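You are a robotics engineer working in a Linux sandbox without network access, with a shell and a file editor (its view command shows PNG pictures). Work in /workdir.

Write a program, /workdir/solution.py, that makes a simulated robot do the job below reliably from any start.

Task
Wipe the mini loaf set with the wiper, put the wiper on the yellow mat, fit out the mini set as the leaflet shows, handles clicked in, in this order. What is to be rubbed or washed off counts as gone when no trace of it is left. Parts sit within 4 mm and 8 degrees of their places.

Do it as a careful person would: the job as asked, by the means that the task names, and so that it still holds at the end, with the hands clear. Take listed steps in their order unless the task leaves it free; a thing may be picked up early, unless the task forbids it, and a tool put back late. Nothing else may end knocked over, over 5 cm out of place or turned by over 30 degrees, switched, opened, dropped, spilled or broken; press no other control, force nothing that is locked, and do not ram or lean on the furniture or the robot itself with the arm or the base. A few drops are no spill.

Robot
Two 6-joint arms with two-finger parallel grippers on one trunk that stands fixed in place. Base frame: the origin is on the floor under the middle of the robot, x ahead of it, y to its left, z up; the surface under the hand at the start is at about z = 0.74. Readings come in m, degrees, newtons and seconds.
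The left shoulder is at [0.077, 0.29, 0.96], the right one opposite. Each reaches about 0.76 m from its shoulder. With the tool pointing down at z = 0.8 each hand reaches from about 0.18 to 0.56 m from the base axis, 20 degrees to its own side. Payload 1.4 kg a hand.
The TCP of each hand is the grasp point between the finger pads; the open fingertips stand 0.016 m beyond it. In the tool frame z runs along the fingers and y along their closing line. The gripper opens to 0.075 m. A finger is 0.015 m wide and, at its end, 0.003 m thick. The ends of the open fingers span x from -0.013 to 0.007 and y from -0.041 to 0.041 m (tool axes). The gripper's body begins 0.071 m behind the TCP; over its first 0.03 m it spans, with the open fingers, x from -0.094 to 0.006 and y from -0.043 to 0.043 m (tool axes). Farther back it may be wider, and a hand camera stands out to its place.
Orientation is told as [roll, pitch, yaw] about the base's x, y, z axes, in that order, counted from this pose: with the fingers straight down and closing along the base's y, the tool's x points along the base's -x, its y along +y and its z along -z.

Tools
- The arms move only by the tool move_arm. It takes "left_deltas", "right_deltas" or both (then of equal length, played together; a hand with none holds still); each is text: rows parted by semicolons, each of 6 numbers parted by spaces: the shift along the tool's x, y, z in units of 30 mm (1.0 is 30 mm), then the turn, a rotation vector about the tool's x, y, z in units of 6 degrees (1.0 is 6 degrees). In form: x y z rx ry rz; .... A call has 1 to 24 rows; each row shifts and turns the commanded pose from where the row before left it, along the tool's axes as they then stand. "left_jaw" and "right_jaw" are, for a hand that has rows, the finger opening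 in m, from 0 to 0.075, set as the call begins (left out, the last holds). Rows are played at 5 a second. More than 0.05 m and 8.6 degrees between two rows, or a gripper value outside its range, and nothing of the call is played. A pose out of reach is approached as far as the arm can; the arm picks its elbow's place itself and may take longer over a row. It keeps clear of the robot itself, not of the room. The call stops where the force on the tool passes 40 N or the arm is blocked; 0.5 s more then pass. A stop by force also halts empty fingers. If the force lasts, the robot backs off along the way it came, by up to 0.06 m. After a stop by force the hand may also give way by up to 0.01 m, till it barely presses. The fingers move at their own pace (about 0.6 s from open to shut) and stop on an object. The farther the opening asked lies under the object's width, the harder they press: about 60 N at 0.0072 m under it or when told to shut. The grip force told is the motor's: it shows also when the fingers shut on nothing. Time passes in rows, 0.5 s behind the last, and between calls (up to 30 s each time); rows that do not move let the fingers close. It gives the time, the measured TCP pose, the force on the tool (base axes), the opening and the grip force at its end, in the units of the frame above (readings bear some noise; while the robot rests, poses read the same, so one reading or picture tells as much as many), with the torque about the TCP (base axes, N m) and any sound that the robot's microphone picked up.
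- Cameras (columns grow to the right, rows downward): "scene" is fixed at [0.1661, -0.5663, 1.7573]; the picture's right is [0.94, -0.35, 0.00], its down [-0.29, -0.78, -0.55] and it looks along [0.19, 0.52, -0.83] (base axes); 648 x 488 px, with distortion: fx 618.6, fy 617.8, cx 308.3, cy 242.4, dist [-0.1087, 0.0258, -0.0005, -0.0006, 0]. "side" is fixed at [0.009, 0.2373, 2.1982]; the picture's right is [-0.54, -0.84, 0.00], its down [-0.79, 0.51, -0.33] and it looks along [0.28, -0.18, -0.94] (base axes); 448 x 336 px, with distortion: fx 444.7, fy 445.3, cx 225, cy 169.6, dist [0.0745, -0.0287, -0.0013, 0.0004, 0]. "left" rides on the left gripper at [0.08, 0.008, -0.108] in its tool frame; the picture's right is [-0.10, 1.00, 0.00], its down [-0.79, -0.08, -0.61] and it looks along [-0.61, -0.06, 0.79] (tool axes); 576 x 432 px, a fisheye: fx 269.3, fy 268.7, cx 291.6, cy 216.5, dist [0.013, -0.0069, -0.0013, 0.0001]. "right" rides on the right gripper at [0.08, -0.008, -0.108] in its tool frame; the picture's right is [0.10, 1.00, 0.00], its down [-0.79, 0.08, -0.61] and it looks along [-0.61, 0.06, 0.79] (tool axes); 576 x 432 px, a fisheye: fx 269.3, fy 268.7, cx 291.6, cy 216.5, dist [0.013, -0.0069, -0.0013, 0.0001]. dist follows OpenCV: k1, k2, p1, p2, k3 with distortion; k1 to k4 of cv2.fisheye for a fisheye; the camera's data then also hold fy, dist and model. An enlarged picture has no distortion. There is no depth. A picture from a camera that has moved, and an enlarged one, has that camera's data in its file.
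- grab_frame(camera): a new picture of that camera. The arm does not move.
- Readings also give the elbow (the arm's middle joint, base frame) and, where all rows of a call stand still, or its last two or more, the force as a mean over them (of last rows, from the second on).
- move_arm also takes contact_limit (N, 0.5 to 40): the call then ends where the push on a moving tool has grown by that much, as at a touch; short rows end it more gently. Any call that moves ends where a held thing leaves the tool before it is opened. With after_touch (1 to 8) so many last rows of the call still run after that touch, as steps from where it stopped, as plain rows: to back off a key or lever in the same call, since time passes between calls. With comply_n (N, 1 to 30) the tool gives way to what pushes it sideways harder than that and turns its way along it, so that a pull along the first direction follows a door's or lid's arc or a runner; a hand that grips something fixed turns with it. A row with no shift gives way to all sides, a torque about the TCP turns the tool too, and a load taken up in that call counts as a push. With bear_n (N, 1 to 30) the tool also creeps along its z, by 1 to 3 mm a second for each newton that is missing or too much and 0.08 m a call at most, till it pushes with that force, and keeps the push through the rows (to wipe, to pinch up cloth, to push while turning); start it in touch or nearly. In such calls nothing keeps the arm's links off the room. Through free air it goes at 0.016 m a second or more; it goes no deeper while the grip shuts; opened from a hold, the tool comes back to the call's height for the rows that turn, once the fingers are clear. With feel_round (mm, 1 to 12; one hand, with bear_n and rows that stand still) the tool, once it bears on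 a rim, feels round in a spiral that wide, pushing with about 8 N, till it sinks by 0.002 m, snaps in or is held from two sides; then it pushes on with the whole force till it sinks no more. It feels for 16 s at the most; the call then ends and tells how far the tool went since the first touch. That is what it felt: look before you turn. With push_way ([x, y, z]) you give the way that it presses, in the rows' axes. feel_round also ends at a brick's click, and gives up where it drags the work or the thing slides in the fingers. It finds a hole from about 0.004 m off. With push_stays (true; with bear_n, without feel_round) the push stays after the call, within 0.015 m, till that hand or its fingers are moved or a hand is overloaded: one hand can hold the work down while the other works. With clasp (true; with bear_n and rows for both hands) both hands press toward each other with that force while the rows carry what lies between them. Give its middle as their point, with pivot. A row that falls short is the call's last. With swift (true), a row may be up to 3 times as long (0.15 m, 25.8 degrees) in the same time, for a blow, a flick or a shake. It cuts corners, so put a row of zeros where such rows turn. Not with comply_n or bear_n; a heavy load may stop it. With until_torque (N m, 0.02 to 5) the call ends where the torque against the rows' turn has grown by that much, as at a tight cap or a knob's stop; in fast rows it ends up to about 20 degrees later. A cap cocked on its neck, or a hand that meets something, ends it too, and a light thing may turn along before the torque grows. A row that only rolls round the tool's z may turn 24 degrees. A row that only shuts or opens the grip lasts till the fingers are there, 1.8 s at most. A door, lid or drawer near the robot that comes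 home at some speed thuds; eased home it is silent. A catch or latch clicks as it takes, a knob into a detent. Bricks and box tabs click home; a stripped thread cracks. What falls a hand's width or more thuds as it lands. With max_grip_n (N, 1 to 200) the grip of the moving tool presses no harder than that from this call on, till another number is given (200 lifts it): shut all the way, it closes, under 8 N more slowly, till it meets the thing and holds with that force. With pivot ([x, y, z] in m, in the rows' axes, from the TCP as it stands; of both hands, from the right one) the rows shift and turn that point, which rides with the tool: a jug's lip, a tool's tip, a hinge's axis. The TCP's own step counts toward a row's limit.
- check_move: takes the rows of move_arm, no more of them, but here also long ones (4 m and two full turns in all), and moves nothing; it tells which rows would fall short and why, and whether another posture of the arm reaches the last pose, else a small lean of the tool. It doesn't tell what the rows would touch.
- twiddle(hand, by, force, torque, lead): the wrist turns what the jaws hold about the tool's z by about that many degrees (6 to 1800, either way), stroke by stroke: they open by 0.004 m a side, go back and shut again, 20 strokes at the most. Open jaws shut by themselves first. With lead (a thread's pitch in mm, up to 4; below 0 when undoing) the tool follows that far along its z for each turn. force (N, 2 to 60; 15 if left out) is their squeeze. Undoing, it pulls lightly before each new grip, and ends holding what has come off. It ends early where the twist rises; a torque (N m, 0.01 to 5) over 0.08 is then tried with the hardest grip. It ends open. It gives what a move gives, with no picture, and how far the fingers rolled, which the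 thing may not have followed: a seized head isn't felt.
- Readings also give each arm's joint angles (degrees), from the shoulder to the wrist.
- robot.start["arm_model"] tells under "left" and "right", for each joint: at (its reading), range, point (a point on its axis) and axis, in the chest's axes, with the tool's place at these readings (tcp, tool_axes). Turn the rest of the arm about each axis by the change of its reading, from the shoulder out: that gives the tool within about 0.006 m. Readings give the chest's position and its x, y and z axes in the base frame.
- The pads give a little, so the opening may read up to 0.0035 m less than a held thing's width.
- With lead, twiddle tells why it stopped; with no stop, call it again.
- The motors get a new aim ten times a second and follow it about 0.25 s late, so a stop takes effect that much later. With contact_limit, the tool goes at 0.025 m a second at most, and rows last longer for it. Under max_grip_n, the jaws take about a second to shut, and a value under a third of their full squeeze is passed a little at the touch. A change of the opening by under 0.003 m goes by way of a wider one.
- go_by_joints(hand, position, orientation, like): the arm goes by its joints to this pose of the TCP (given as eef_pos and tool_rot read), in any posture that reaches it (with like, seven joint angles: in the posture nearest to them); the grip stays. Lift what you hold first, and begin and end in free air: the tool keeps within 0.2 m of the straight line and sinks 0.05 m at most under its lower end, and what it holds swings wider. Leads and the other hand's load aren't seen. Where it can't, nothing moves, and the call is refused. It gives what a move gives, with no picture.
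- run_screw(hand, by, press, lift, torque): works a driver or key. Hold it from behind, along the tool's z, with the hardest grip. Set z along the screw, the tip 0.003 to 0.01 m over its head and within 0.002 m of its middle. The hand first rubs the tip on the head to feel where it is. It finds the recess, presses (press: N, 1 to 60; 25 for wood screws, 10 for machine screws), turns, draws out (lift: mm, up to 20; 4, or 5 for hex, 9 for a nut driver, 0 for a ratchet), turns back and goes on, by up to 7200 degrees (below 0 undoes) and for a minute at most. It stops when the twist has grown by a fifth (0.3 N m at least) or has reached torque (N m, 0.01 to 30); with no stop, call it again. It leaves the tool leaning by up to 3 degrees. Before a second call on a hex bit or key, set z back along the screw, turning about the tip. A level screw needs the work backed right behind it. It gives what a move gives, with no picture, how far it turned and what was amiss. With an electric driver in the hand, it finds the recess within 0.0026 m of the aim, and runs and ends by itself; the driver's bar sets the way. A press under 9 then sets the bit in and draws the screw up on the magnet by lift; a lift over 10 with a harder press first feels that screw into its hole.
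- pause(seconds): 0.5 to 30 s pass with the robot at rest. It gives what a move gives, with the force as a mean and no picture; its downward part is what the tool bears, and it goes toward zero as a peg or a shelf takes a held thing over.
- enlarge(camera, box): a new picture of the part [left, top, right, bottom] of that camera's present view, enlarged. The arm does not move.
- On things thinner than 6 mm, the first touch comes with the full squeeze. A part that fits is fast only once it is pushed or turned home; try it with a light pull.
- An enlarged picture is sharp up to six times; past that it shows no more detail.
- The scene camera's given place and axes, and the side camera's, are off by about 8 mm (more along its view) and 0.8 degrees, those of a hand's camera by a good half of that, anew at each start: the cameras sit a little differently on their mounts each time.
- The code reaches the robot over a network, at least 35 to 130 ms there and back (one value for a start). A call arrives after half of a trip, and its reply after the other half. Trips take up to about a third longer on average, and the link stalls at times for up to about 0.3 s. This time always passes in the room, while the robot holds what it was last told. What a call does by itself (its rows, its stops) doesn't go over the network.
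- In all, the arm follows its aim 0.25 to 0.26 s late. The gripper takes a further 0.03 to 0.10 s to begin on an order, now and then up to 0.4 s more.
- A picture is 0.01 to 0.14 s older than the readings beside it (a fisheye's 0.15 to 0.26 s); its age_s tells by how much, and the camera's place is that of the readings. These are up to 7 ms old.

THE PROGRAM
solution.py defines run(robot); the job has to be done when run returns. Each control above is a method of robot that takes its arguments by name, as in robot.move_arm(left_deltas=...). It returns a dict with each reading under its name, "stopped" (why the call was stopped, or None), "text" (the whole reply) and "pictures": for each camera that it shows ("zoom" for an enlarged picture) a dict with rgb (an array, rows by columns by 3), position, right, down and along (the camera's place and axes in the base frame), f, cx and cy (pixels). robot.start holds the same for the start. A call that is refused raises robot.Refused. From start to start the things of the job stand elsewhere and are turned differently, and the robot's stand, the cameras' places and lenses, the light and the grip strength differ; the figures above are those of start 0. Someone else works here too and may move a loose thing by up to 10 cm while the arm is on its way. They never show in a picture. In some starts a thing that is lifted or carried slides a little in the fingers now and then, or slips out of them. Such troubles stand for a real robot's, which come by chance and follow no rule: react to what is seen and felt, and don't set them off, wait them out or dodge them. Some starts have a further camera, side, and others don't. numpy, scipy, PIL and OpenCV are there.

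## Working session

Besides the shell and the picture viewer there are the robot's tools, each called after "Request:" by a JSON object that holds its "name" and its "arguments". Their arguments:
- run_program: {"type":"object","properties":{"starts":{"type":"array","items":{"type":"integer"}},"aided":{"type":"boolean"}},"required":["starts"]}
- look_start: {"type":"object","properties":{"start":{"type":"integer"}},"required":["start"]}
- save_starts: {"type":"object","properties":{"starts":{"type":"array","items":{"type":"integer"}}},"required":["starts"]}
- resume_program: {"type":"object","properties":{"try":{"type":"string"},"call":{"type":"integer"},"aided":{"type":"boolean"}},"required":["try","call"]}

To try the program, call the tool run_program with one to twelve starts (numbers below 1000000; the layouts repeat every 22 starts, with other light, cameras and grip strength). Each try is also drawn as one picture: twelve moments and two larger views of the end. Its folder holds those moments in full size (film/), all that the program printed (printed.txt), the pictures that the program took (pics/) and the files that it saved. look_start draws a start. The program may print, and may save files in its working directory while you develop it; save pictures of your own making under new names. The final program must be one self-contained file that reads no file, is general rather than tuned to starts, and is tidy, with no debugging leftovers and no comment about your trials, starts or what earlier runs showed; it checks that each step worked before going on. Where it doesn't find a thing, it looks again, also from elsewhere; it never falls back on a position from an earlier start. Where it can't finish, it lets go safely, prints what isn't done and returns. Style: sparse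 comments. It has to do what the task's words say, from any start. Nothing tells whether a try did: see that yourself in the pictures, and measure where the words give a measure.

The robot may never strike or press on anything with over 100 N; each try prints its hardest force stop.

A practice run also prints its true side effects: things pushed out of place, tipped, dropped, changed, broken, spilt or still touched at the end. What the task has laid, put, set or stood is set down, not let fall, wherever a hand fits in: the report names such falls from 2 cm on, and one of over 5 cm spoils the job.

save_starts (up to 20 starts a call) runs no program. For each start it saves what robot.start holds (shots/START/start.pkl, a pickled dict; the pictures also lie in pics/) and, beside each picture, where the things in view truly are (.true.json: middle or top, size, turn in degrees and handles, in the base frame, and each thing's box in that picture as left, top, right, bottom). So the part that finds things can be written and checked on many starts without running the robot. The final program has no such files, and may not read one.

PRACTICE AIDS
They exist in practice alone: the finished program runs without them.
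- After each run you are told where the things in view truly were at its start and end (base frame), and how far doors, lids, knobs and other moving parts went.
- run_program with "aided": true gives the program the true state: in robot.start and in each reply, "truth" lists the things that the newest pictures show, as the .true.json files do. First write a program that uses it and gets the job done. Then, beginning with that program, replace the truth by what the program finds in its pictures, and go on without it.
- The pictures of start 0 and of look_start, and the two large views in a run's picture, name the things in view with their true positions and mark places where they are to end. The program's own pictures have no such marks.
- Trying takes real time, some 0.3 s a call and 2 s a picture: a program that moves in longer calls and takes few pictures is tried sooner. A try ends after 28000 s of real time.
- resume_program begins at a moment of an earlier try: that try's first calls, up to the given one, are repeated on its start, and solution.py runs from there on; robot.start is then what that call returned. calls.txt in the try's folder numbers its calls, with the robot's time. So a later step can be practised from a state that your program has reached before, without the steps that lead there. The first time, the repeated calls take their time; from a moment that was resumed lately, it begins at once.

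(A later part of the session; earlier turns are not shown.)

```bash
cd /workdir && cat src/a_geom.py src/b_vision.py src/c_shapes.py
```

```text
import cv2
import numpy as np
from scipy import ndimage
from scipy.linalg import block_diag
from scipy.spatial.transform import Rotation

MM = 0.001
TABLE = 0.74
DOWN = np.diag([-1.0, 1.0, -1.0])
inv = np.linalg.inv
norm = np.linalg.norm


# ---------------------------------------------------------------- poses

def rotmat(v):
    return Rotation.from_rotvec(v).as_matrix()


def rotvec(R):
    return Rotation.from_matrix(R).as_rotvec()


def turn(axis, deg):
    return rotmat(np.radians(deg) * np.eye(3)['xyz'.index(axis)])


def frame(p=(0, 0, 0), R=np.eye(3)):
    T = np.eye(4)
    T[:3, :3], T[:3, 3] = R, p
    return T


def flat(x, y, yaw=0.0, z=TABLE):
    return frame([x, y, z], turn('z', yaw))


def tool(p, yaw=0.0, lean=0.0, roll=0.0):
    """Tool pose; with lean above 0 the fingers point away from the hand's camera."""
    return frame(p, turn('z', yaw) @ turn('y', -lean) @ turn('x', roll) @ DOWN)


def shifted(T, d):
    return frame(T[:3, 3] + d, T[:3, :3])


def raised(T, dz):
    return shifted(T, [0, 0, dz])


def apply(T, P):
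    return np.asarray(P, float) @ T[:3, :3].T + T[:3, 3]


def yaw_of(T):
    return np.degrees(np.arctan2(T[1, 0], T[0, 0]))


def tilt_of(T):
    return np.degrees(np.arccos(np.clip(T[2, 2], -1, 1)))


def wrap(deg, period=360.0):
    return (deg + period / 2) % period - period / 2


def unit(v):
    return v / (norm(v, axis=-1, keepdims=True) + 1e-12)


def twist(v):
    return frame(v[:3], rotmat(v[3:]))


def untwist(T):
    return np.r_[T[:3, 3], rotvec(T[:3, :3])]


def adjoint(T):
    R = T[:3, :3]
    return np.block([[R, np.cross(T[:3, 3], R.T).T], [np.zeros((3, 3)), R]])


def spread(mm, deg):
    """Covariance of a twist from deviations in mm and degrees."""
    return np.diag(np.r_[np.broadcast_to(mm, 3) * MM, np.radians(np.broadcast_to(deg, 3))] ** 2)


def carried(cov, T):
    A = adjoint(T)
    return A @ cov @ A.T


# ---------------------------------------------------------------- pictures

class Shape:
    """Edge samples and opaque four-sided faces of a rigid thing, given in mm."""

    def __init__(self):
        self.P, self.D = np.zeros((0, 3)), np.zeros((0, 3))
        self.radius, self.tag = np.zeros(0), np.zeros(0, str)
        self.faces = np.zeros((0, 4, 3))

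    def line(self, a, b, tag, radius=0.0, step=4.0, n=None):
        a, b = np.array(a, float), np.array(b, float)
        n = n or max(1, round(norm(b - a) / step))
        P = (a + np.outer((np.arange(n) + 0.5) / n, b - a)) * MM
        for r in ([radius, -radius] if radius else [0.0]):
            self.P, self.D = np.r_[self.P, P], np.r_[self.D, np.tile(unit(b - a), (n, 1))]
            self.radius, self.tag = np.r_[self.radius, [r * MM] * n], np.r_[self.tag, [tag] * n]

    def ring(self, c, r, tag, n=8):
        for t in np.arange(n) * 2 * np.pi / n:
            p, d = c + r * np.array([np.cos(t), np.sin(t), 0]), np.array([-np.sin(t), np.cos(t), 0])
            self.line(p - d, p + d, tag, n=1)

    def face(self, *corners):
        self.faces = np.r_[self.faces, np.array([corners], float) * MM]

    def band(self, lower, upper):
        for i in range(4):
            self.face(lower[i - 1], lower[i], upper[i], upper[i - 1])

    def block(self, lower, upper):
        self.band(lower, upper)
        self.face(*lower)
        self.face(*upper)

    def box(self, x0, x1, y0, y1, z0, z1):
        self.block(oblong(x0, x1, y0, y1, z0), oblong(x0, x1, y0, y1, z1))

    def outline(self, T):
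        """Sample points in the camera's frame; those of a rod lie on its silhouette."""
        P, D = apply(T, self.P), self.D @ T[:3, :3].T
        return P + self.radius[:, None] * unit(np.cross(D, P)), D


def oblong(x0, x1, y0, y1, z):
    return [(x0, y0, z), (x1, y0, z), (x1, y1, z), (x0, y1, z)]


def hidden(P, faces, slack=0.4 * MM):
    """Which points lie behind one of the faces, all in the camera's frame."""
    if not len(faces) or not len(P):
        return np.zeros(len(P), bool)
    sides = np.cross(faces, np.roll(faces, -1, 1))
    s = (P @ sides.reshape(-1, 3).T).reshape(len(P), -1, 4)
    within = (s > 0).all(2) | (s < 0).all(2)
    n = unit(np.cross(faces[:, 2] - faces[:, 0], faces[:, 3] - faces[:, 1]))
    d = (n * faces.mean(1)).sum(1)
    n, d = n * np.sign(d)[:, None], np.abs(d)
    return (within & (P @ n.T > d + slack)).any(1)


class View:
    """A picture with its lens; pose is the camera's place in the base frame."""
    BINS = 8

    def __init__(self, picture):
        self.c, self.rgb = picture, picture['rgb']
        axes = np.stack([picture['right'], picture['down'], picture['along']], 1)
        self.told = frame(picture['position'], Rotation.from_matrix(axes).as_matrix())
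        self.pose, self.cov = self.told, spread(7, 0.7)
        self.cover = np.zeros((0, 4, 3))
        self.fisheye = picture.get('model') == 'fisheye'
        self.h, self.w = self.rgb.shape[:2]
        self.grad = self.maps = None

    def project(self, P):
        c, (x, y, z) = self.c, np.moveaxis(P, -1, 0)
        k = c.get('dist', np.zeros(5))
        if self.fisheye:
            r = np.hypot(x, y) + 1e-12
            t = np.arctan2(r, z)
            g = t * (1 + k[0] * t ** 2 + k[1] * t ** 4 + k[2] * t ** 6 + k[3] * t ** 8) / r
            x, y = x * g, y * g
        else:
            x, y = (np.clip(v / np.maximum(z, 1e-4), -4, 4) for v in (x, y))
            r = np.minimum(x * x + y * y, 1.0)
            g = 1 + k[0] * r + k[1] * r ** 2 + k[4] * r ** 3
            x, y = (x * g + 2 * k[2] * x * y + k[3] * (r + 2 * x * x),
                    y * g + k[2] * (r + 2 * y * y) + 2 * k[3] * x * y)
        return np.stack([c['cx'] + c['f'] * x, c['cy'] + c.get('fy', c['f']) * y], -1) - 0.5

    def in_sight(self, P, margin=4):
        u, v = np.moveaxis(self.project(P), -1, 0)
        ok = (u > margin) & (u < self.w - 1 - margin) & (v > margin) & (v < self.h - 1 - margin)
        return ok & (P[..., 2] > (0.5 if self.fisheye else 0.2) * norm(P, axis=-1))

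    def gradients(self):
        if self.grad is None:
            soft = cv2.GaussianBlur(np.log(self.rgb.astype(np.float32) + 0.3 * self.rgb.mean()), (0, 0), 0.8)
            self.grad = np.dstack([cv2.Sobel(soft, -1, 1, 0) / 8, cv2.Sobel(soft, -1, 0, 1) / 8])
        return self.grad

    @staticmethod
    def strength(gx, gy, nx, ny):
        across = norm(gx * nx + gy * ny, axis=-1)
        return np.maximum(across - 0.8 * norm(gy * nx - gx * ny, axis=-1), 0)

    def edge_maps(self):
        """Per edge direction and per tolerance, how surely an edge passes each pixel."""
        if self.maps is None:
            g = self.gradients()
            u, v = np.meshgrid(np.arange(self.w, dtype=np.float32), np.arange(self.h, dtype=np.float32))
            self.maps = {r: np.zeros((self.BINS, self.h, self.w), np.float32) for r in (1, 2, 4)}
            for b in range(self.BINS):
                nx, ny = float(np.cos(b * np.pi / self.BINS)), float(np.sin(b * np.pi / self.BINS))
                s = self.strength(g[..., :3], g[..., 3:], nx, ny)
                crest = np.all([s >= cv2.remap(s, u + k * nx, v + k * ny, cv2.INTER_LINEAR) for k in (-1, 1)], 0)
                s = crest * s * s / (s * s + EDGE ** 2)
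                for r in self.maps:
                    disc = cv2.getStructuringElement(cv2.MORPH_ELLIPSE, (2 * r + 1, 2 * r + 1))
                    m = cv2.GaussianBlur(cv2.dilate(s, disc), (0, 0), 0.6 * r)
                    self.maps[r][b, 1:-1, 1:-1] = (m - 0.5 * cv2.blur(m, (31, 31)))[1:-1, 1:-1]
        return self.maps

    def profiles(self, uv, n, reach):
        """Edge strength along the normals n, in half-pixel steps."""
        d = np.arange(-2 * reach, 2 * reach + 1) / 2
        at = (uv[:, None] + d[:, None] * n[:, None]).astype(np.float32)
        g = self.gradients()
        gx, gy = (cv2.remap(np.ascontiguousarray(part), at[..., 0], at[..., 1], cv2.INTER_CUBIC)
                  for part in (g[..., :3], g[..., 3:]))
        return d, self.strength(gx, gy, n[:, 0, None, None], n[:, 1, None, None])

    def samples(self, shape, T, cover=None):
        """Pixels, normals and their change with a twist of the shape at T in the camera's frame."""
        P, D = shape.outline(T)
        uv = self.project(P)
        t = self.project(P + 1e-4 * D) - uv
        moves = np.stack([np.broadcast_to(a, P.shape) for a in T[:3, :3].T]
                         + [np.cross(a, P - T[:3, 3]) for a in T[:3, :3].T], 1)
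        J = (self.project(P[:, None] + 1e-5 * moves) - uv[:, None]) / 1e-5
        seen = self.in_sight(P) & (norm(np.cross(D, unit(P)), axis=1) > 0.25)
        if cover is not None:
            seen[seen] = ~hidden(P[seen], np.r_[apply(T, shape.faces), self.cover, cover])
        return uv, unit(t[:, ::-1] * [1, -1]), J, seen


EDGE = 0.025
NO_FACES = np.zeros((0, 4, 3))


class Fit:
    """A shape's pose in a camera's frame, with its covariance and the share of edges that were met."""

    def __init__(self, T, cov, score, count, off):
        self.T, self.cov, self.score, self.count, self.off = T, cov, score, count, off


def edge_offsets(view, uv, n, reach):
    """Offsets of the edge crests along each normal, and how sure each is."""
    d, s = view.profiles(uv, n, reach)
    a, b, c = s[:, :-2], s[:, 1:-1], s[:, 2:]
    crest = (b > a) & (b >= c)
    at = d[1:-1] + 0.25 * (a - c) / np.minimum(a - 2 * b + c, -1e-9) * crest
    return at, crest * b * b / (b * b + EDGE ** 2)


def refine(view, shape, T, prior, cov, cover=NO_FACES, widths=(2.0, 1.4, 1.0, 0.7, 0.7)):
    """Draws the shape's edges onto the picture's."""
    known = inv(cov)
    seen = view.samples(shape, T, cover)[3]
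    if seen.sum() < 8:
        return Fit(T, cov, 0.0, 0, 0.0)
    share = min(1.0, 40 / seen.sum())
    for width in widths:
        uv, n, J, _ = (v[seen] for v in view.samples(shape, T))
        A = (J * n[:, None]).sum(2)
        at, sure = edge_offsets(view, uv, n, int(3 * width) + 1)
        step, away = np.zeros(6), untwist(inv(prior) @ T)
        for _ in range(6):
            w = sure * np.exp(-0.5 * ((at - (A @ step)[:, None]) / width) ** 2)
            total = w.sum(1)
            aim = (w * at).sum(1) / (total + 1e-9)
            weight = share * total / (total + 0.25) / 0.5 ** 2
            H = (A.T * weight) @ A + known
            step = np.linalg.solve(H, A.T @ (weight * aim) - known @ away)
        T = T @ twist(step)
    away = untwist(inv(prior) @ T)
    return Fit(T, inv(H), float(w.max(1).mean()), int(seen.sum()), float(np.sqrt(away @ known @ away)))


def locate(view, shape, prior, cov, cover=NO_FACES, tries=6):
    """Finds the shape within about three deviations of the prior, in the camera's frame."""
    uv, n, J, seen = view.samples(shape, prior, cover)
    if seen.sum() < 8:
        return Fit(prior, cov, 0.0, 0, 0.0)
    rng = np.random.default_rng(0)
    pick = rng.permutation(np.flatnonzero(seen))[:400]
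    L = np.linalg.cholesky(cov + 1e-14 * np.eye(6))
    B = np.einsum('nkd,kj->jnd', J[pick], L)
    _, sigma, axes = np.linalg.svd(B.reshape(6, -1).T / np.sqrt(len(pick)), full_matrices=False)
    B, L = np.einsum('ij,jnd->ind', axes, B).astype(np.float32), L @ axes.T
    layer = np.round(np.arctan2(n[pick, 1], n[pick, 0]) * view.BINS / np.pi).astype(int) % view.BINS
    maps, base = view.edge_maps(), uv[pick].astype(np.float32) + 0.5

    def worth(Z, r, count):
        out = []
        for z in np.array_split(Z, len(Z) // 4000 + 1):
            at = (base[:count] + np.tensordot(z.astype(np.float32), B[:, :count], 1)).astype(np.int32)
            out.append(maps[r][layer[:count], at[..., 1].clip(0, view.h - 1), at[..., 0].clip(0, view.w - 1)].mean(1))
        return np.concatenate(out) - 0.004 * (Z * Z).sum(1)

    def best_apart(Z, value, keep, apart):
        chosen = []
        for i in np.argsort(-value)[:40 * keep]:
            if not chosen or norm((Z[chosen] - Z[i]) * sigma, axis=1).min() > apart:
                chosen.append(i)
                if len(chosen) == keep:
                    break
        return Z[chosen]

    count = int(np.clip(6 * np.prod(np.maximum(1.0, sigma * 0.8)), 300, 100000))
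    Z = np.r_[np.zeros((1, 6)), 1.25 * rng.standard_normal((count, 6))]
    Z = best_apart(Z, worth(Z, 4, 120), 120, 4.0)
    for r, jump, keep in ((4, 2.0, 60), (2, 1.2, 24), (1, 0.6, tries)):
        value = worth(Z, r, 400)
        for _ in range(10):
            trial = Z[:, None] + rng.standard_normal((len(Z), 12, 6)) * np.minimum(0.6, jump / (sigma + 1e-9))
            v = worth(trial.reshape(-1, 6), r, 400).reshape(len(Z), -1)
            better = v.max(1) > value
            Z[better], value[better] = trial[better, v.argmax(1)[better]], v.max(1)[better]
        Z = best_apart(Z, value, keep, r + 0.5)
    fits = [refine(view, shape, prior @ twist(L @ z), prior, cov, cover) for z in Z]
    return max(fits, key=lambda f: f.score * min(1.0, f.count / seen.sum()) ** 0.3 - 0.003 * f.off ** 2)


# ---------------------------------------------------------------- shapes (mm, z from the table or the thing's foot)

PITCH = 98.0
RIM_X, RIM_Y, RIM_Z, BEAD = 80.2, 37.3, 55.9, 2.3
TIN_X, TIN_Y, TIN_Z = 71.0, 28.0, 7.5
SOCKET_X, SOCKET_Y, SOCKET_Z = 40.0, 151.9, 46.7


def set_shape():
    s = Shape()
    bead = [(BEAD * np.cos(a), RIM_Z + BEAD * np.sin(a)) for a in np.radians(np.arange(-60, 300, 60))]
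    for y in (-PITCH, 0, PITCH):
        for out, z in bead[:5]:
            for k in (-1, 1):
                s.line((7 - RIM_X, y + k * (RIM_Y + out), z), (RIM_X - 7, y + k * (RIM_Y + out), z), 'rim', n=14)
                s.line((k * (RIM_X + out), y - RIM_Y + 7, z), (k * (RIM_X + out), y + RIM_Y - 7, z), 'rim', n=9)
        rings = [oblong(-RIM_X - out, RIM_X + out, y - RIM_Y - out, y + RIM_Y + out, z) for out, z in bead]
        for i in range(3):
            s.band(rings[i], rings[i + 3])
        bottom = oblong(-TIN_X, TIN_X, y - TIN_Y, y + TIN_Y, TIN_Z)
        s.band(bottom, rings[5])
        s.face(*bottom)
    for k in (-1, 1):
        for x, y, z in ((80.3, 147, SOCKET_Z), (77.8, 144.5, SOCKET_Z), (80.3, 147, 22)):
            s.line((k * x, -147, z), (k * x, 147, z), 'strap', n=36)
            s.line((-78, k * y, z), (78, k * y, z), 'strap', n=20)
        for x in (-SOCKET_X, SOCKET_X):
            y = k * SOCKET_Y
            s.ring((x, y, SOCKET_Z), 5.1, 'socket', 12)
            s.ring((x, y, SOCKET_Z), 3.0, 'socket', 8)
            s.line((x, y, SOCKET_Z - 22), (x, y, SOCKET_Z - 2), 'socket', 5.1, n=4)
            s.line((np.sign(x) * 80.3, k * 147, 22), (np.sign(x) * 80.3, k * 147, SOCKET_Z), 'strap', n=5)
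            s.box(x - 3.5, x + 3.5, k * 147, k * 155.5, 20, SOCKET_Z)
    s.band(oblong(-80.3, 80.3, -147, 147, 22), oblong(-80.3, 80.3, -147, 147, SOCKET_Z))
    return s


def floor_shape():
    s = Shape()
    for k in (-1, 1):
        s.line((-67, k * 26.9, 6), (67, k * 26.9, 6), 'edge', n=26)
        s.line((k * 70, -24, 6), (k * 70, 24, 6), 'edge', n=12)
        for x in (18, 32, 46, 60):
            for y in (-14, 0, 14):
                s.ring((k * x, y, 6), 2.55, 'hole', 6)
        s.line((k * 4.5, -20, 23.8), (k * 4.5, 20, 23.8), 'cheek', n=10)
        for y in (-20, 20):
            s.line((k * 4.5, y, 6), (k * 4.5, y, 23.8), 'cheek', n=4)
    s.box(-4.5, 4.5, -20, 20, 6, 23.8)
    s.face(*oblong(-70, 70, -26.9, 26.9, 6))
    return s


def lid_shape():
    s = Shape()
    for k in (-1, 1):
        s.line((-84, k * 41.9, 9.4), (84.5, k * 41.9, 9.4), 'edge', n=32)
        s.line((-84, k * 41.9, 0), (84.5, k * 41.9, 0), 'foot', n=16)
        s.line((84.5, k * 41.9, 1), (84.5, k * 41.9, 8.4), 'foot', n=3)
        s.line((-84, k * 20, 9.4), (-84, k * 41.9, 9.4), 'edge', n=6)
        for x in (-83.6, -81.1):
            s.line((x, k * 20, 10.4), (x, k * 20, 28.3), 'tab', n=4)
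    s.line((84.5, -41.9, 9.4), (84.5, 41.9, 9.4), 'edge', n=24)
    for x in (-83.6, -81.1):
        s.line((x, -20, 29.3), (x, 20, 29.3), 'tab', n=8)
    for x in (-22.6, 25.4):
        s.ring((x, 0, 9.4), 1.85, 'hole', 8)
    s.box(-84, 84.5, -41.9, 41.9, 0, 9.4)
    s.box(-83.6, -81.1, -20, 20, 9.4, 29.3)
    return s


def rack_shape():
    s = Shape()
    for z, tag, n in ((0, 'foot', 12), (18, 'edge', 24)):
        c = oblong(-55, 55, -130.7, 41, z)
        for i in range(4):
            s.line(c[i - 1], c[i], tag, n=n)
    s.box(-55, 55, -130.7, 41, 0, 18)
    return s


def divider_shape():
    s = Shape()
    for x in (-0.8, 0.8):
        c = [(x, -27.7, 0), (x, 27.7, 0), (x, 31.4, 40), (x, -31.4, 40)]
        for i in range(4):
            s.line(c[i - 1], c[i], 'edge', n=16 if i % 2 else 12)
    s.block(oblong(-0.8, 0.8, -27.7, 27.7, 0), oblong(-0.8, 0.8, -31.4, 31.4, 40))
    return s


def handle_shape():
    s = Shape()
    for k in (-1, 1):
        s.line((k * SOCKET_X, 0, 3), (k * SOCKET_X, 0, 53), 'leg', 2.4, n=16)
        s.line((k * 31, 0, 61), (k * 35, 0, 61), 'neck', 2.4, n=2)
    s.line((-29, 0, 61), (29, 0, 61), 'grip', 7.4, n=16)
    s.box(-31, 31, -5, 5, 56, 66)
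    return s


def finger_shape(width):
    """The outline of the open fingers that their camera sees, in the tool's frame."""
    s, y = Shape(), width / MM / 2
    for k in (-1, 1):
        outer = [(x, k * (y + t), z) for x, t, z in
                 ((6.1, 3.35, 13.8), (6.3, 5.65, 0), (6.55, 7.63, -11.8), (7.25, 23.1, -50.8), (7.45, 24, -63))]
        for a, b, n in zip(outer, outer[1:], (5, 5, 18, 5)):
            s.line(a, b, 'edge', n=n)
        s.line((6.05, k * (y + 1.2), 15.8), (6.05, k * (y + 2.4), 15.8), 'tip', n=2)
        if width > 0.05:
            s.line((-12.2, k * (y + 0.26), 8), (-39.2, k * (y + 1.93), -22), 'edge', n=12)
    return s


def gripper_faces(width):
    """The fingers and the body, a little stouter than they are, in the tool's frame."""
    s, y = Shape(), width / MM / 2
    for k in (-1, 1):
        cuts = [oblong(back, 7.5, k * (y + inner), k * (y + outer), z) for z, back, inner, outer in
                ((17, -7, -0.8, 4.2), (-12, -33, -0.3, 9), (-30, -55, 0, 16.5), (-51, -95, 0, 25), (-72, -95, 0, 26))]
        for lower, upper in zip(cuts, cuts[1:]):
            s.block(lower, upper)
    s.box(-95, 9, -56, 56, -62, -105)
    return s.faces
```

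```bash
cd /workdir && cat src/d_belief.py src/e_arm.py src/f_cell.py src/z_dev.py
```

```text
# ---------------------------------------------------------------- what is known

class Belief:
    """One Gaussian over the errors of the arms, the cameras and the things."""

    def __init__(self):
        self.cov, self.parts = np.zeros((0, 0)), []

    def renew(self, part, cov):
        if part not in self.parts:
            part.slots = np.arange(len(cov)) + len(self.cov)
            self.cov = np.pad(self.cov, (0, len(cov)))
            self.parts.append(part)
        self.cov[part.slots], self.cov[:, part.slots] = 0, 0
        self.loosen(part.slots, cov)

    def loosen(self, slots, cov, keep=1.0):
        self.cov[slots] *= keep
        self.cov[:, slots] *= keep
        self.cov[np.ix_(slots, slots)] += cov

    def slope(self, predict, parts):
        H, back = np.zeros((6, len(self.cov))), inv(predict())
        for part in parts:
            for slot, step in zip(part.slots, 1e-6 * np.eye(len(part.slots))):
                part.nudge(step)
                H[:, slot] = untwist(back @ predict()) / 1e-6
                part.nudge(-step)
        return H

    def measure(self, predict, parts, noise, fitter):
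        """Gives the expected pose and its covariance to fitter and takes up the fit that it returns."""
        prior, H = predict(), self.slope(predict, parts)
        link = self.cov @ H.T
        S = H @ link + 1e-14 * np.eye(6)
        fit = fitter(prior, S + noise)
        if fit:
            weigh = inv(S + noise)
            goal = prior @ twist(S @ weigh @ untwist(inv(prior) @ fit.T))
            for _ in range(3):
                step = link @ np.linalg.solve(S, untwist(inv(predict()) @ goal))
                for part in self.parts:
                    part.nudge(step[part.slots])
            gain = link @ weigh
            self.cov -= gain @ (S + noise - fit.cov) @ gain.T
        return fit


class Thing:
    """A rigid thing; its place is in the base frame, or in the tool's while an arm holds it."""

    def __init__(self, name, shape):
        self.name, self.shape, self.place, self.holder = name, shape, None, None

    @property
    def pose(self):
        return self.place if self.holder is None else self.holder.pose @ self.place

    def nudge(self, step):
        self.place = self.place @ twist(step)


class FixedCamera:
    def __init__(self, name, picture, belief):
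        self.name, self.lens = name, View(picture)
        self.camera = self.lens.told
        belief.renew(self, spread([6, 6, 12], 0.6))

    def nudge(self, step):
        self.camera = self.camera @ twist(step)

    def faces(self):
        return NO_FACES


# ---------------------------------------------------------------- arms

UPPER_ARM, FOREARM, WRIST = 0.264, 0.2522, 0.074
HAND = np.array([0.044, 0.0, 0.1664])
BACKLASH = np.radians(0.14)
STICTION = np.radians([0.12, 0.2, 0.2, 0.15, 0.2, 0.2])
LEVERS = np.array([0.5, 0.5, 0.35, 0.25, 0.17, 0.08])


def joint_angles(side, T):
    """Angles of the six joints for tool poses, and the degrees left before the nearest limit."""
    x, z = T[..., :3, 0], T[..., :3, 2]
    W = T[..., :3, 3] - T[..., :3, :3] @ HAND - [0.06, 0.3 * side, 0.96]
    swing = np.arctan2(W[..., 1], W[..., 0])
    c, s = np.cos(swing), np.sin(swing)
    pitch = np.arctan2(z[..., 0] * c + z[..., 1] * s, -z[..., 2])
    r = np.hypot(W[..., 0], W[..., 1]) - WRIST * np.sin(pitch) - 0.02
    h = W[..., 2] + WRIST * np.cos(pitch)
    stretch = (r * r + h * h - UPPER_ARM ** 2 - FOREARM ** 2) / (2 * UPPER_ARM * FOREARM)
    elbow = np.arccos(np.clip(stretch, -1, 1))
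    shoulder = np.arctan2(r, h) - np.arctan2(FOREARM * np.sin(elbow), UPPER_ARM + FOREARM * np.cos(elbow))
    ahead = np.stack([c * np.cos(pitch), s * np.cos(pitch), np.sin(pitch)], -1)
    q = np.stack([swing, shoulder, elbow, np.pi - pitch - shoulder - elbow, np.arcsin(z[..., 1] * c - z[..., 0] * s),
                  np.arctan2((np.cross(x, ahead) * z).sum(-1), -(ahead * x).sum(-1))], -1)
    d = np.degrees(q)
    left = [(0.95 - stretch) * 120, 150 - d[..., 2], 85 - np.abs(d[..., 3] - 13.76), 80 - np.abs(d[..., 4]),
            114 - np.abs(d[..., 5]), 100 - np.abs(d[..., 0])]
    return q, np.min(left, 0)


def linkage(side, q):
    """The tool's pose and the places of shoulder, elbow and wrist for joint angles."""
    swing, pitch = turn('z', np.degrees(q[0])), np.pi - q[1:4].sum()
    steps = [[0.02, 0, 0]] + [[length * np.sin(a), 0, length * np.cos(a)] for length, a in
                              zip((UPPER_ARM, FOREARM, WRIST), np.cumsum(q[1:4]))]
    points = np.cumsum(steps, 0) @ swing.T + [0.06, 0.3 * side, 0.96]
    R = swing @ rotmat([0, -pitch, 0]) @ rotmat([q[4], 0, 0]) @ DOWN @ rotmat([0, 0, q[5]])
    return frame(points[3] + R @ HAND, R), points


def between(A, B, share):
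    return frame(A[:3, 3] + share * (B[:3, 3] - A[:3, 3]),
                 A[:3, :3] @ rotmat(share * rotvec(A[:3, :3].T @ B[:3, :3])))


def gap(A, B):
    """Distance in mm and angle in degrees between two poses."""
    v = untwist(inv(A) @ B)
    return norm(v[:3]) / MM, np.degrees(norm(v[3:]))


class Arm:
    """An arm with its camera. It learns how its true pose differs from its readings and moves by the true one."""
    DRIFT = spread(0.5, 0.1)

    def __init__(self, robot, name, belief):
        self.robot, self.name, self.belief = robot, name, belief
        self.side = s = 1 if name == 'left' else -1
        self.lens = View(robot.start['pictures'][name])
        axes = [[-0.0976 * s, 0.9952, 0], [-0.7867, -0.0772 * s, -0.6124], [-0.6095, -0.0597 * s, 0.7905]]
        self.mount = frame([0.08, 0.0078 * s, -0.1074], Rotation.from_matrix(np.transpose(axes)).as_matrix())
        # joint zeros, sag of three joints, the base's place, the camera's seat, and what changes from move to move
        self.errors = np.r_[np.zeros(6), 0, 0.02, 0.035, np.zeros(18)]
        belief.renew(self, block_diag(np.diag(np.radians([1, 1.5, 1.5, 2.5, 2, 2]) ** 2), 0.02 ** 2 * np.eye(3),
                                      spread(7, 0.4), spread([2.7, 2.7, 6], 0.3), self.DRIFT))
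        self.link, self.rested = None, True
        self.note(robot.start)
        self.command, self.lead = self.reading, np.zeros(6)

    def nudge(self, step):
        self.errors = self.errors + step

    def note(self, reply):
        R = Rotation.from_euler('xyz', reply[self.name + '_tool_rot'], degrees=True).as_matrix() @ DOWN
        self.reading = frame(reply[self.name + '_eef_pos'], R)
        self.q = joint_angles(self.side, self.reading)[0]
        self.link = self.q[0] if self.link is None else np.clip(self.link, self.q[0] - BACKLASH, self.q[0] + BACKLASH)
        self.width, self.grip = reply[self.name + '_gripper_width'], reply[self.name + '_gripper_force']
        self.force = np.array(reply[self.name + '_wrist_force'])

    def placed(self, q):
        """The true pose of the tool at these readings of the joints."""
        e = self.errors
        T, points = linkage(self.side, q)
        levers = (apply(T, [-0.04, 0, -0.11]) - points[:3]) @ [np.cos(q[0]), np.sin(q[0]), 0]
        T = linkage(self.side, q + e[:6] + np.r_[0, e[6:9] * levers, 0, 0])[0]
        base = frame([0.06, 0.3 * self.side, 0.96])
        return base @ twist(e[9:15]) @ inv(base) @ T @ twist(e[21:])

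    @property
    def pose(self):
        return self.placed(np.r_[self.link, self.q[1:]])

    @property
    def eye(self):
        return self.mount @ twist(self.errors[15:21])

    @property
    def camera(self):
        return self.pose @ self.eye

    def faces(self):
        return apply(inv(self.eye), gripper_faces(self.width))

    def aim(self, T):
        """The reading at which the tool truly has the pose T."""
        A = T @ inv(self.pose) @ self.reading
        for _ in range(4):
            q = joint_angles(self.side, A)[0]
            A = linkage(self.side, q)[0] @ inv(self.placed(q)) @ T
        return A

    def play(self, path, jaw=None, **options):
        """Sends commanded poses as rows; gives the reply's text."""
        told = ''
        for first in range(0, len(path), 24):
            rows, start = [], self.reading
            for T in path[first:first + 24]:
                step = untwist(inv(self.command) @ T) / np.repeat([0.03, np.radians(6)], 3)
                rows.append(' '.join('%.5f' % v for v in step))
                self.command = T
            call = {self.name + '_deltas': ';'.join(rows), **options}
            if jaw is not None:
                call[self.name + '_jaw'] = float(jaw)
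            reply = self.robot.move_arm(**call)
            told += reply['text']
            self.stopped, self.rested = reply['stopped'], False
            if not self.stopped:
                for swing in joint_angles(self.side, np.array(path[first:first + 24]))[0][:, 0]:
                    self.link = np.clip(self.link, swing - 4 * BACKLASH, swing + 4 * BACKLASH)
            self.note(reply)
            keep = np.exp(-0.02 - gap(start, self.reading)[0] / 80)
            self.errors[21:] *= keep
            self.belief.loosen(self.slots[21:], (1 - keep ** 2) * self.DRIFT, keep)
            if self.stopped or 'out of reach' in reply['text']:
                self.command = self.reading
                break
        return told

    def line(self, *goals, step=20, **options):
        """Straight ways through true poses, at most step mm a row."""
        path, A = [], self.command
        for B in map(self.aim, goals):
            mm, deg = gap(A, B)
            n = int(max(mm / step, deg / min(7, step / 2))) + 1
            path += [between(A, B, (i + 1) / n) for i in range(n)]
            A = B
        return self.play(path, **options)

    def swing_to(self, goal, **options):
        """The way by the joints."""
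        a, b = (joint_angles(self.side, T)[0] for T in (self.command, self.aim(goal)))
        probe = [linkage(self.side, a + (b - a) * t)[0] for t in np.linspace(0, 1, 9)]
        mm, deg = np.max([gap(A, B) for A, B in zip(probe, probe[1:])], 0) * 8
        n = int(max(mm / 40, deg / 7.5)) + 1
        return self.play([linkage(self.side, a + (b - a) * (i + 1) / n)[0] for i in range(n)], **options)

    def settle(self, goal, mm=0.6, deg=0.35, tries=6):
        """Works off what the joints' friction leaves of the way to a pose."""
        for _ in range(tries):
            if np.all(np.less(gap(self.pose, goal), (mm, deg))):
                return True
            error = joint_angles(self.side, self.aim(goal))[0] - np.r_[self.link, self.q[1:]]
            way = np.sign(error) * (np.abs(error) > np.minimum(mm * MM / LEVERS / 2, np.radians(deg / 2)))
            error[0] += self.link + way[0] * BACKLASH - self.q[0]
            lead = joint_angles(self.side, self.command)[0] - self.q
            lead = np.where(way, error + way * np.maximum(way * lead, STICTION), lead)
            note('   settle', np.degrees(error).round(2), np.degrees(lead).round(2), np.round(gap(self.pose, goal), 2))
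            self.play([linkage(self.side, self.q + lead)[0]] * 2)
        return bool(np.all(np.less(gap(self.pose, goal), (mm, deg))))


# ---------------------------------------------------------------- looking

class Cell:
    """The robot, its cameras and the things that they have shown."""

    def __init__(self, robot):
        self.robot, self.belief, self.things = robot, Belief(), []
        self.left, self.right = self.arms = [Arm(robot, name, self.belief) for name in ('left', 'right')]
        self.fixed = [FixedCamera(name, picture, self.belief)
                      for name, picture in robot.start['pictures'].items() if name in ('scene', 'side')]

    def put(self, thing, place, cov, holder=None):
        thing.place, thing.holder = place, holder
        self.belief.renew(thing, cov)
        if thing not in self.things:
            self.things.append(thing)
        return thing

    def picture(self, eye, points=None):
        """A new picture; with points in the base frame, an enlarged one round them."""
        reply = None
        if not all(arm.rested for arm in self.arms):
            rest = self.robot.pause(seconds=0.5)
            for arm in self.arms:
                arm.note(rest)
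                arm.rested = True
        if points is not None:
            P = apply(inv(eye.camera), points)
            uv = eye.lens.project(P[eye.lens.in_sight(P)])
            if len(uv):
                size = np.array([eye.lens.w, eye.lens.h])
                half = np.clip(np.ptp(uv, axis=0).max() / 2 + 10, 40, 160)
                middle = np.clip((uv.min(0) + uv.max(0)) / 2, half, size - half)
                reply = self.robot.enlarge(camera=eye.name, box=[int(v) for v in (*middle - half, *middle + half)])
        reply = reply or self.robot.grab_frame(camera=eye.name)
        view = View(reply['pictures'].get('zoom') or reply['pictures'][eye.name])
        view.eye, view.cover = eye, eye.faces()
        return view

    def see(self, view, thing, shape=None, least=0.45):
        """Fits a thing to a picture and learns from it; None where it isn't there."""
        eye = view.eye
        cover = np.concatenate([NO_FACES] + [apply(inv(eye.camera) @ other.pose, other.shape.faces)
                                             for other in self.things if other is not thing])

        def fitter(prior, cov):
            fit = locate(view, shape or thing.shape, prior, cov, cover)
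            note('see', eye.name, thing.name, 'score %.2f n %d off %.1f' % (fit.score, fit.count, fit.off),
                 mmdeg(inv(prior) @ fit.T), view=view, items=[(shape or thing.shape, fit.T, cover)])
            return fit if fit.score > least and fit.count > 20 and fit.off < 7 else None

        parts = {eye, thing, thing.holder or thing}
        noise = spread(0.5, 0.2) if view.fisheye else spread(0.2, 0.1)
        return self.belief.measure(lambda: inv(eye.camera) @ thing.pose, parts, noise, fitter)

    def see_fingers(self, view):
        arm = view.eye

        def fitter(prior, cov):
            view.cover = NO_FACES
            fit = locate(view, finger_shape(arm.width), prior, cov)
            note('fingers', arm.name, 'score %.2f off %.1f' % (fit.score, fit.off), mmdeg(inv(prior) @ fit.T))
            return fit if fit.score > 0.5 else None

        fit = self.belief.measure(lambda: inv(arm.eye), [arm], spread(0.3, 0.15), fitter)
        view.cover = arm.faces()
        return fit


# ---------------------------------------------------------------- development only
import pickle, time, os
np.set_printoptions(precision=2, suppress=True, linewidth=170)
DEV = dict(calls=0, n=0, clock=0.0)


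def mmdeg(T):
    v = untwist(T)
    return np.r_[v[:3] * 1000, np.degrees(v[3:])]


def note(*a, view=None, items=()):
    if view is not None:
        DEV['n'] += 1
        im = (255 * (view.rgb[:, :, ::-1] / 255.) ** 0.7).astype(np.uint8)
        k = 2 if view.fisheye else 1
        im = cv2.resize(im, None, fx=k, fy=k, interpolation=cv2.INTER_CUBIC)
        for shape, T, cover in items:
            uv, n, J, seen = view.samples(shape, T, cover)
            for p in ((uv[seen] + 0.5) * k - 0.5):
                cv2.circle(im, (int(p[0] * 8), int(p[1] * 8)), 8, (0, 0, 255), -1, cv2.LINE_AA, 3)
        cv2.imwrite('v%03d_%d.jpg' % (DEV['calls'], DEV['n']), im)
        a = a + ('[v%03d_%d]' % (DEV['calls'], DEV['n']),)
    print('%d %.0fs' % (DEV['calls'], DEV['clock']), *a)


class Counted:
    def __init__(self, robot):
        self.inner, self.start, self.Refused = robot, robot.start, robot.Refused
        self.truth = robot.start.get('truth')

    def __getattr__(self, name):
        if name.startswith('__'):

        def call(**kw):
            DEV['calls'] += 1
            r = getattr(self.inner, name)(**kw)
            DEV['clock'] = r.get('clock', DEV['clock'])
            self.truth = r.get('truth') or self.truth
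            extra = [l for l in r['text'].split('\n') if l and not l.startswith(('clock', 'left_', 'right_', 'chest', 'left joints', 'right joints'))]
            if extra and name not in ('grab_frame', 'enlarge'):
                note('TEXT', extra)
            return r
        return call


def freeze(obj):
    """Plain data for the program's objects, so that a later version of the classes can take them up."""
    import io
    class P(pickle.Pickler):
        def persistent_id(self, o):
            if isinstance(o, Counted):
                return 'robot'
            if isinstance(o, type) and globals().get(o.__name__) is o and o.__module__ == Shape.__module__:
                return 'class ' + o.__name__
    f = io.BytesIO()
    P(f, 2).dump(obj)
    return f.getvalue()


def checkpoint(obj, tag=''):
    for a in obj.arms + obj.fixed:
        a.lens.grad = a.lens.maps = None
    open('ck%d.pkl' % DEV['calls'], 'wb').write(freeze((obj, dict(DEV))))
    note('CHECKPOINT', tag)


def restore(robot, path):
    class U(pickle.Unpickler):
        def persistent_load(self, pid):
            return robot if pid == 'robot' else globals()[pid[6:]]
    obj, dev = U(open('/workdir/runs/' + path, 'rb')).load()
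    DEV.update(dev)
    return obj


def snap(cell, tag, points=None, eye=None):
    v = cell.picture(eye or cell.fixed[0], points)
    note('snap', tag, view=v)
    return v


def cube(p, r):
    return np.array(p) + r * np.array([[a, b, c] for a in (-1, 1) for b in (-1, 1) for c in (-1, 1)])
```

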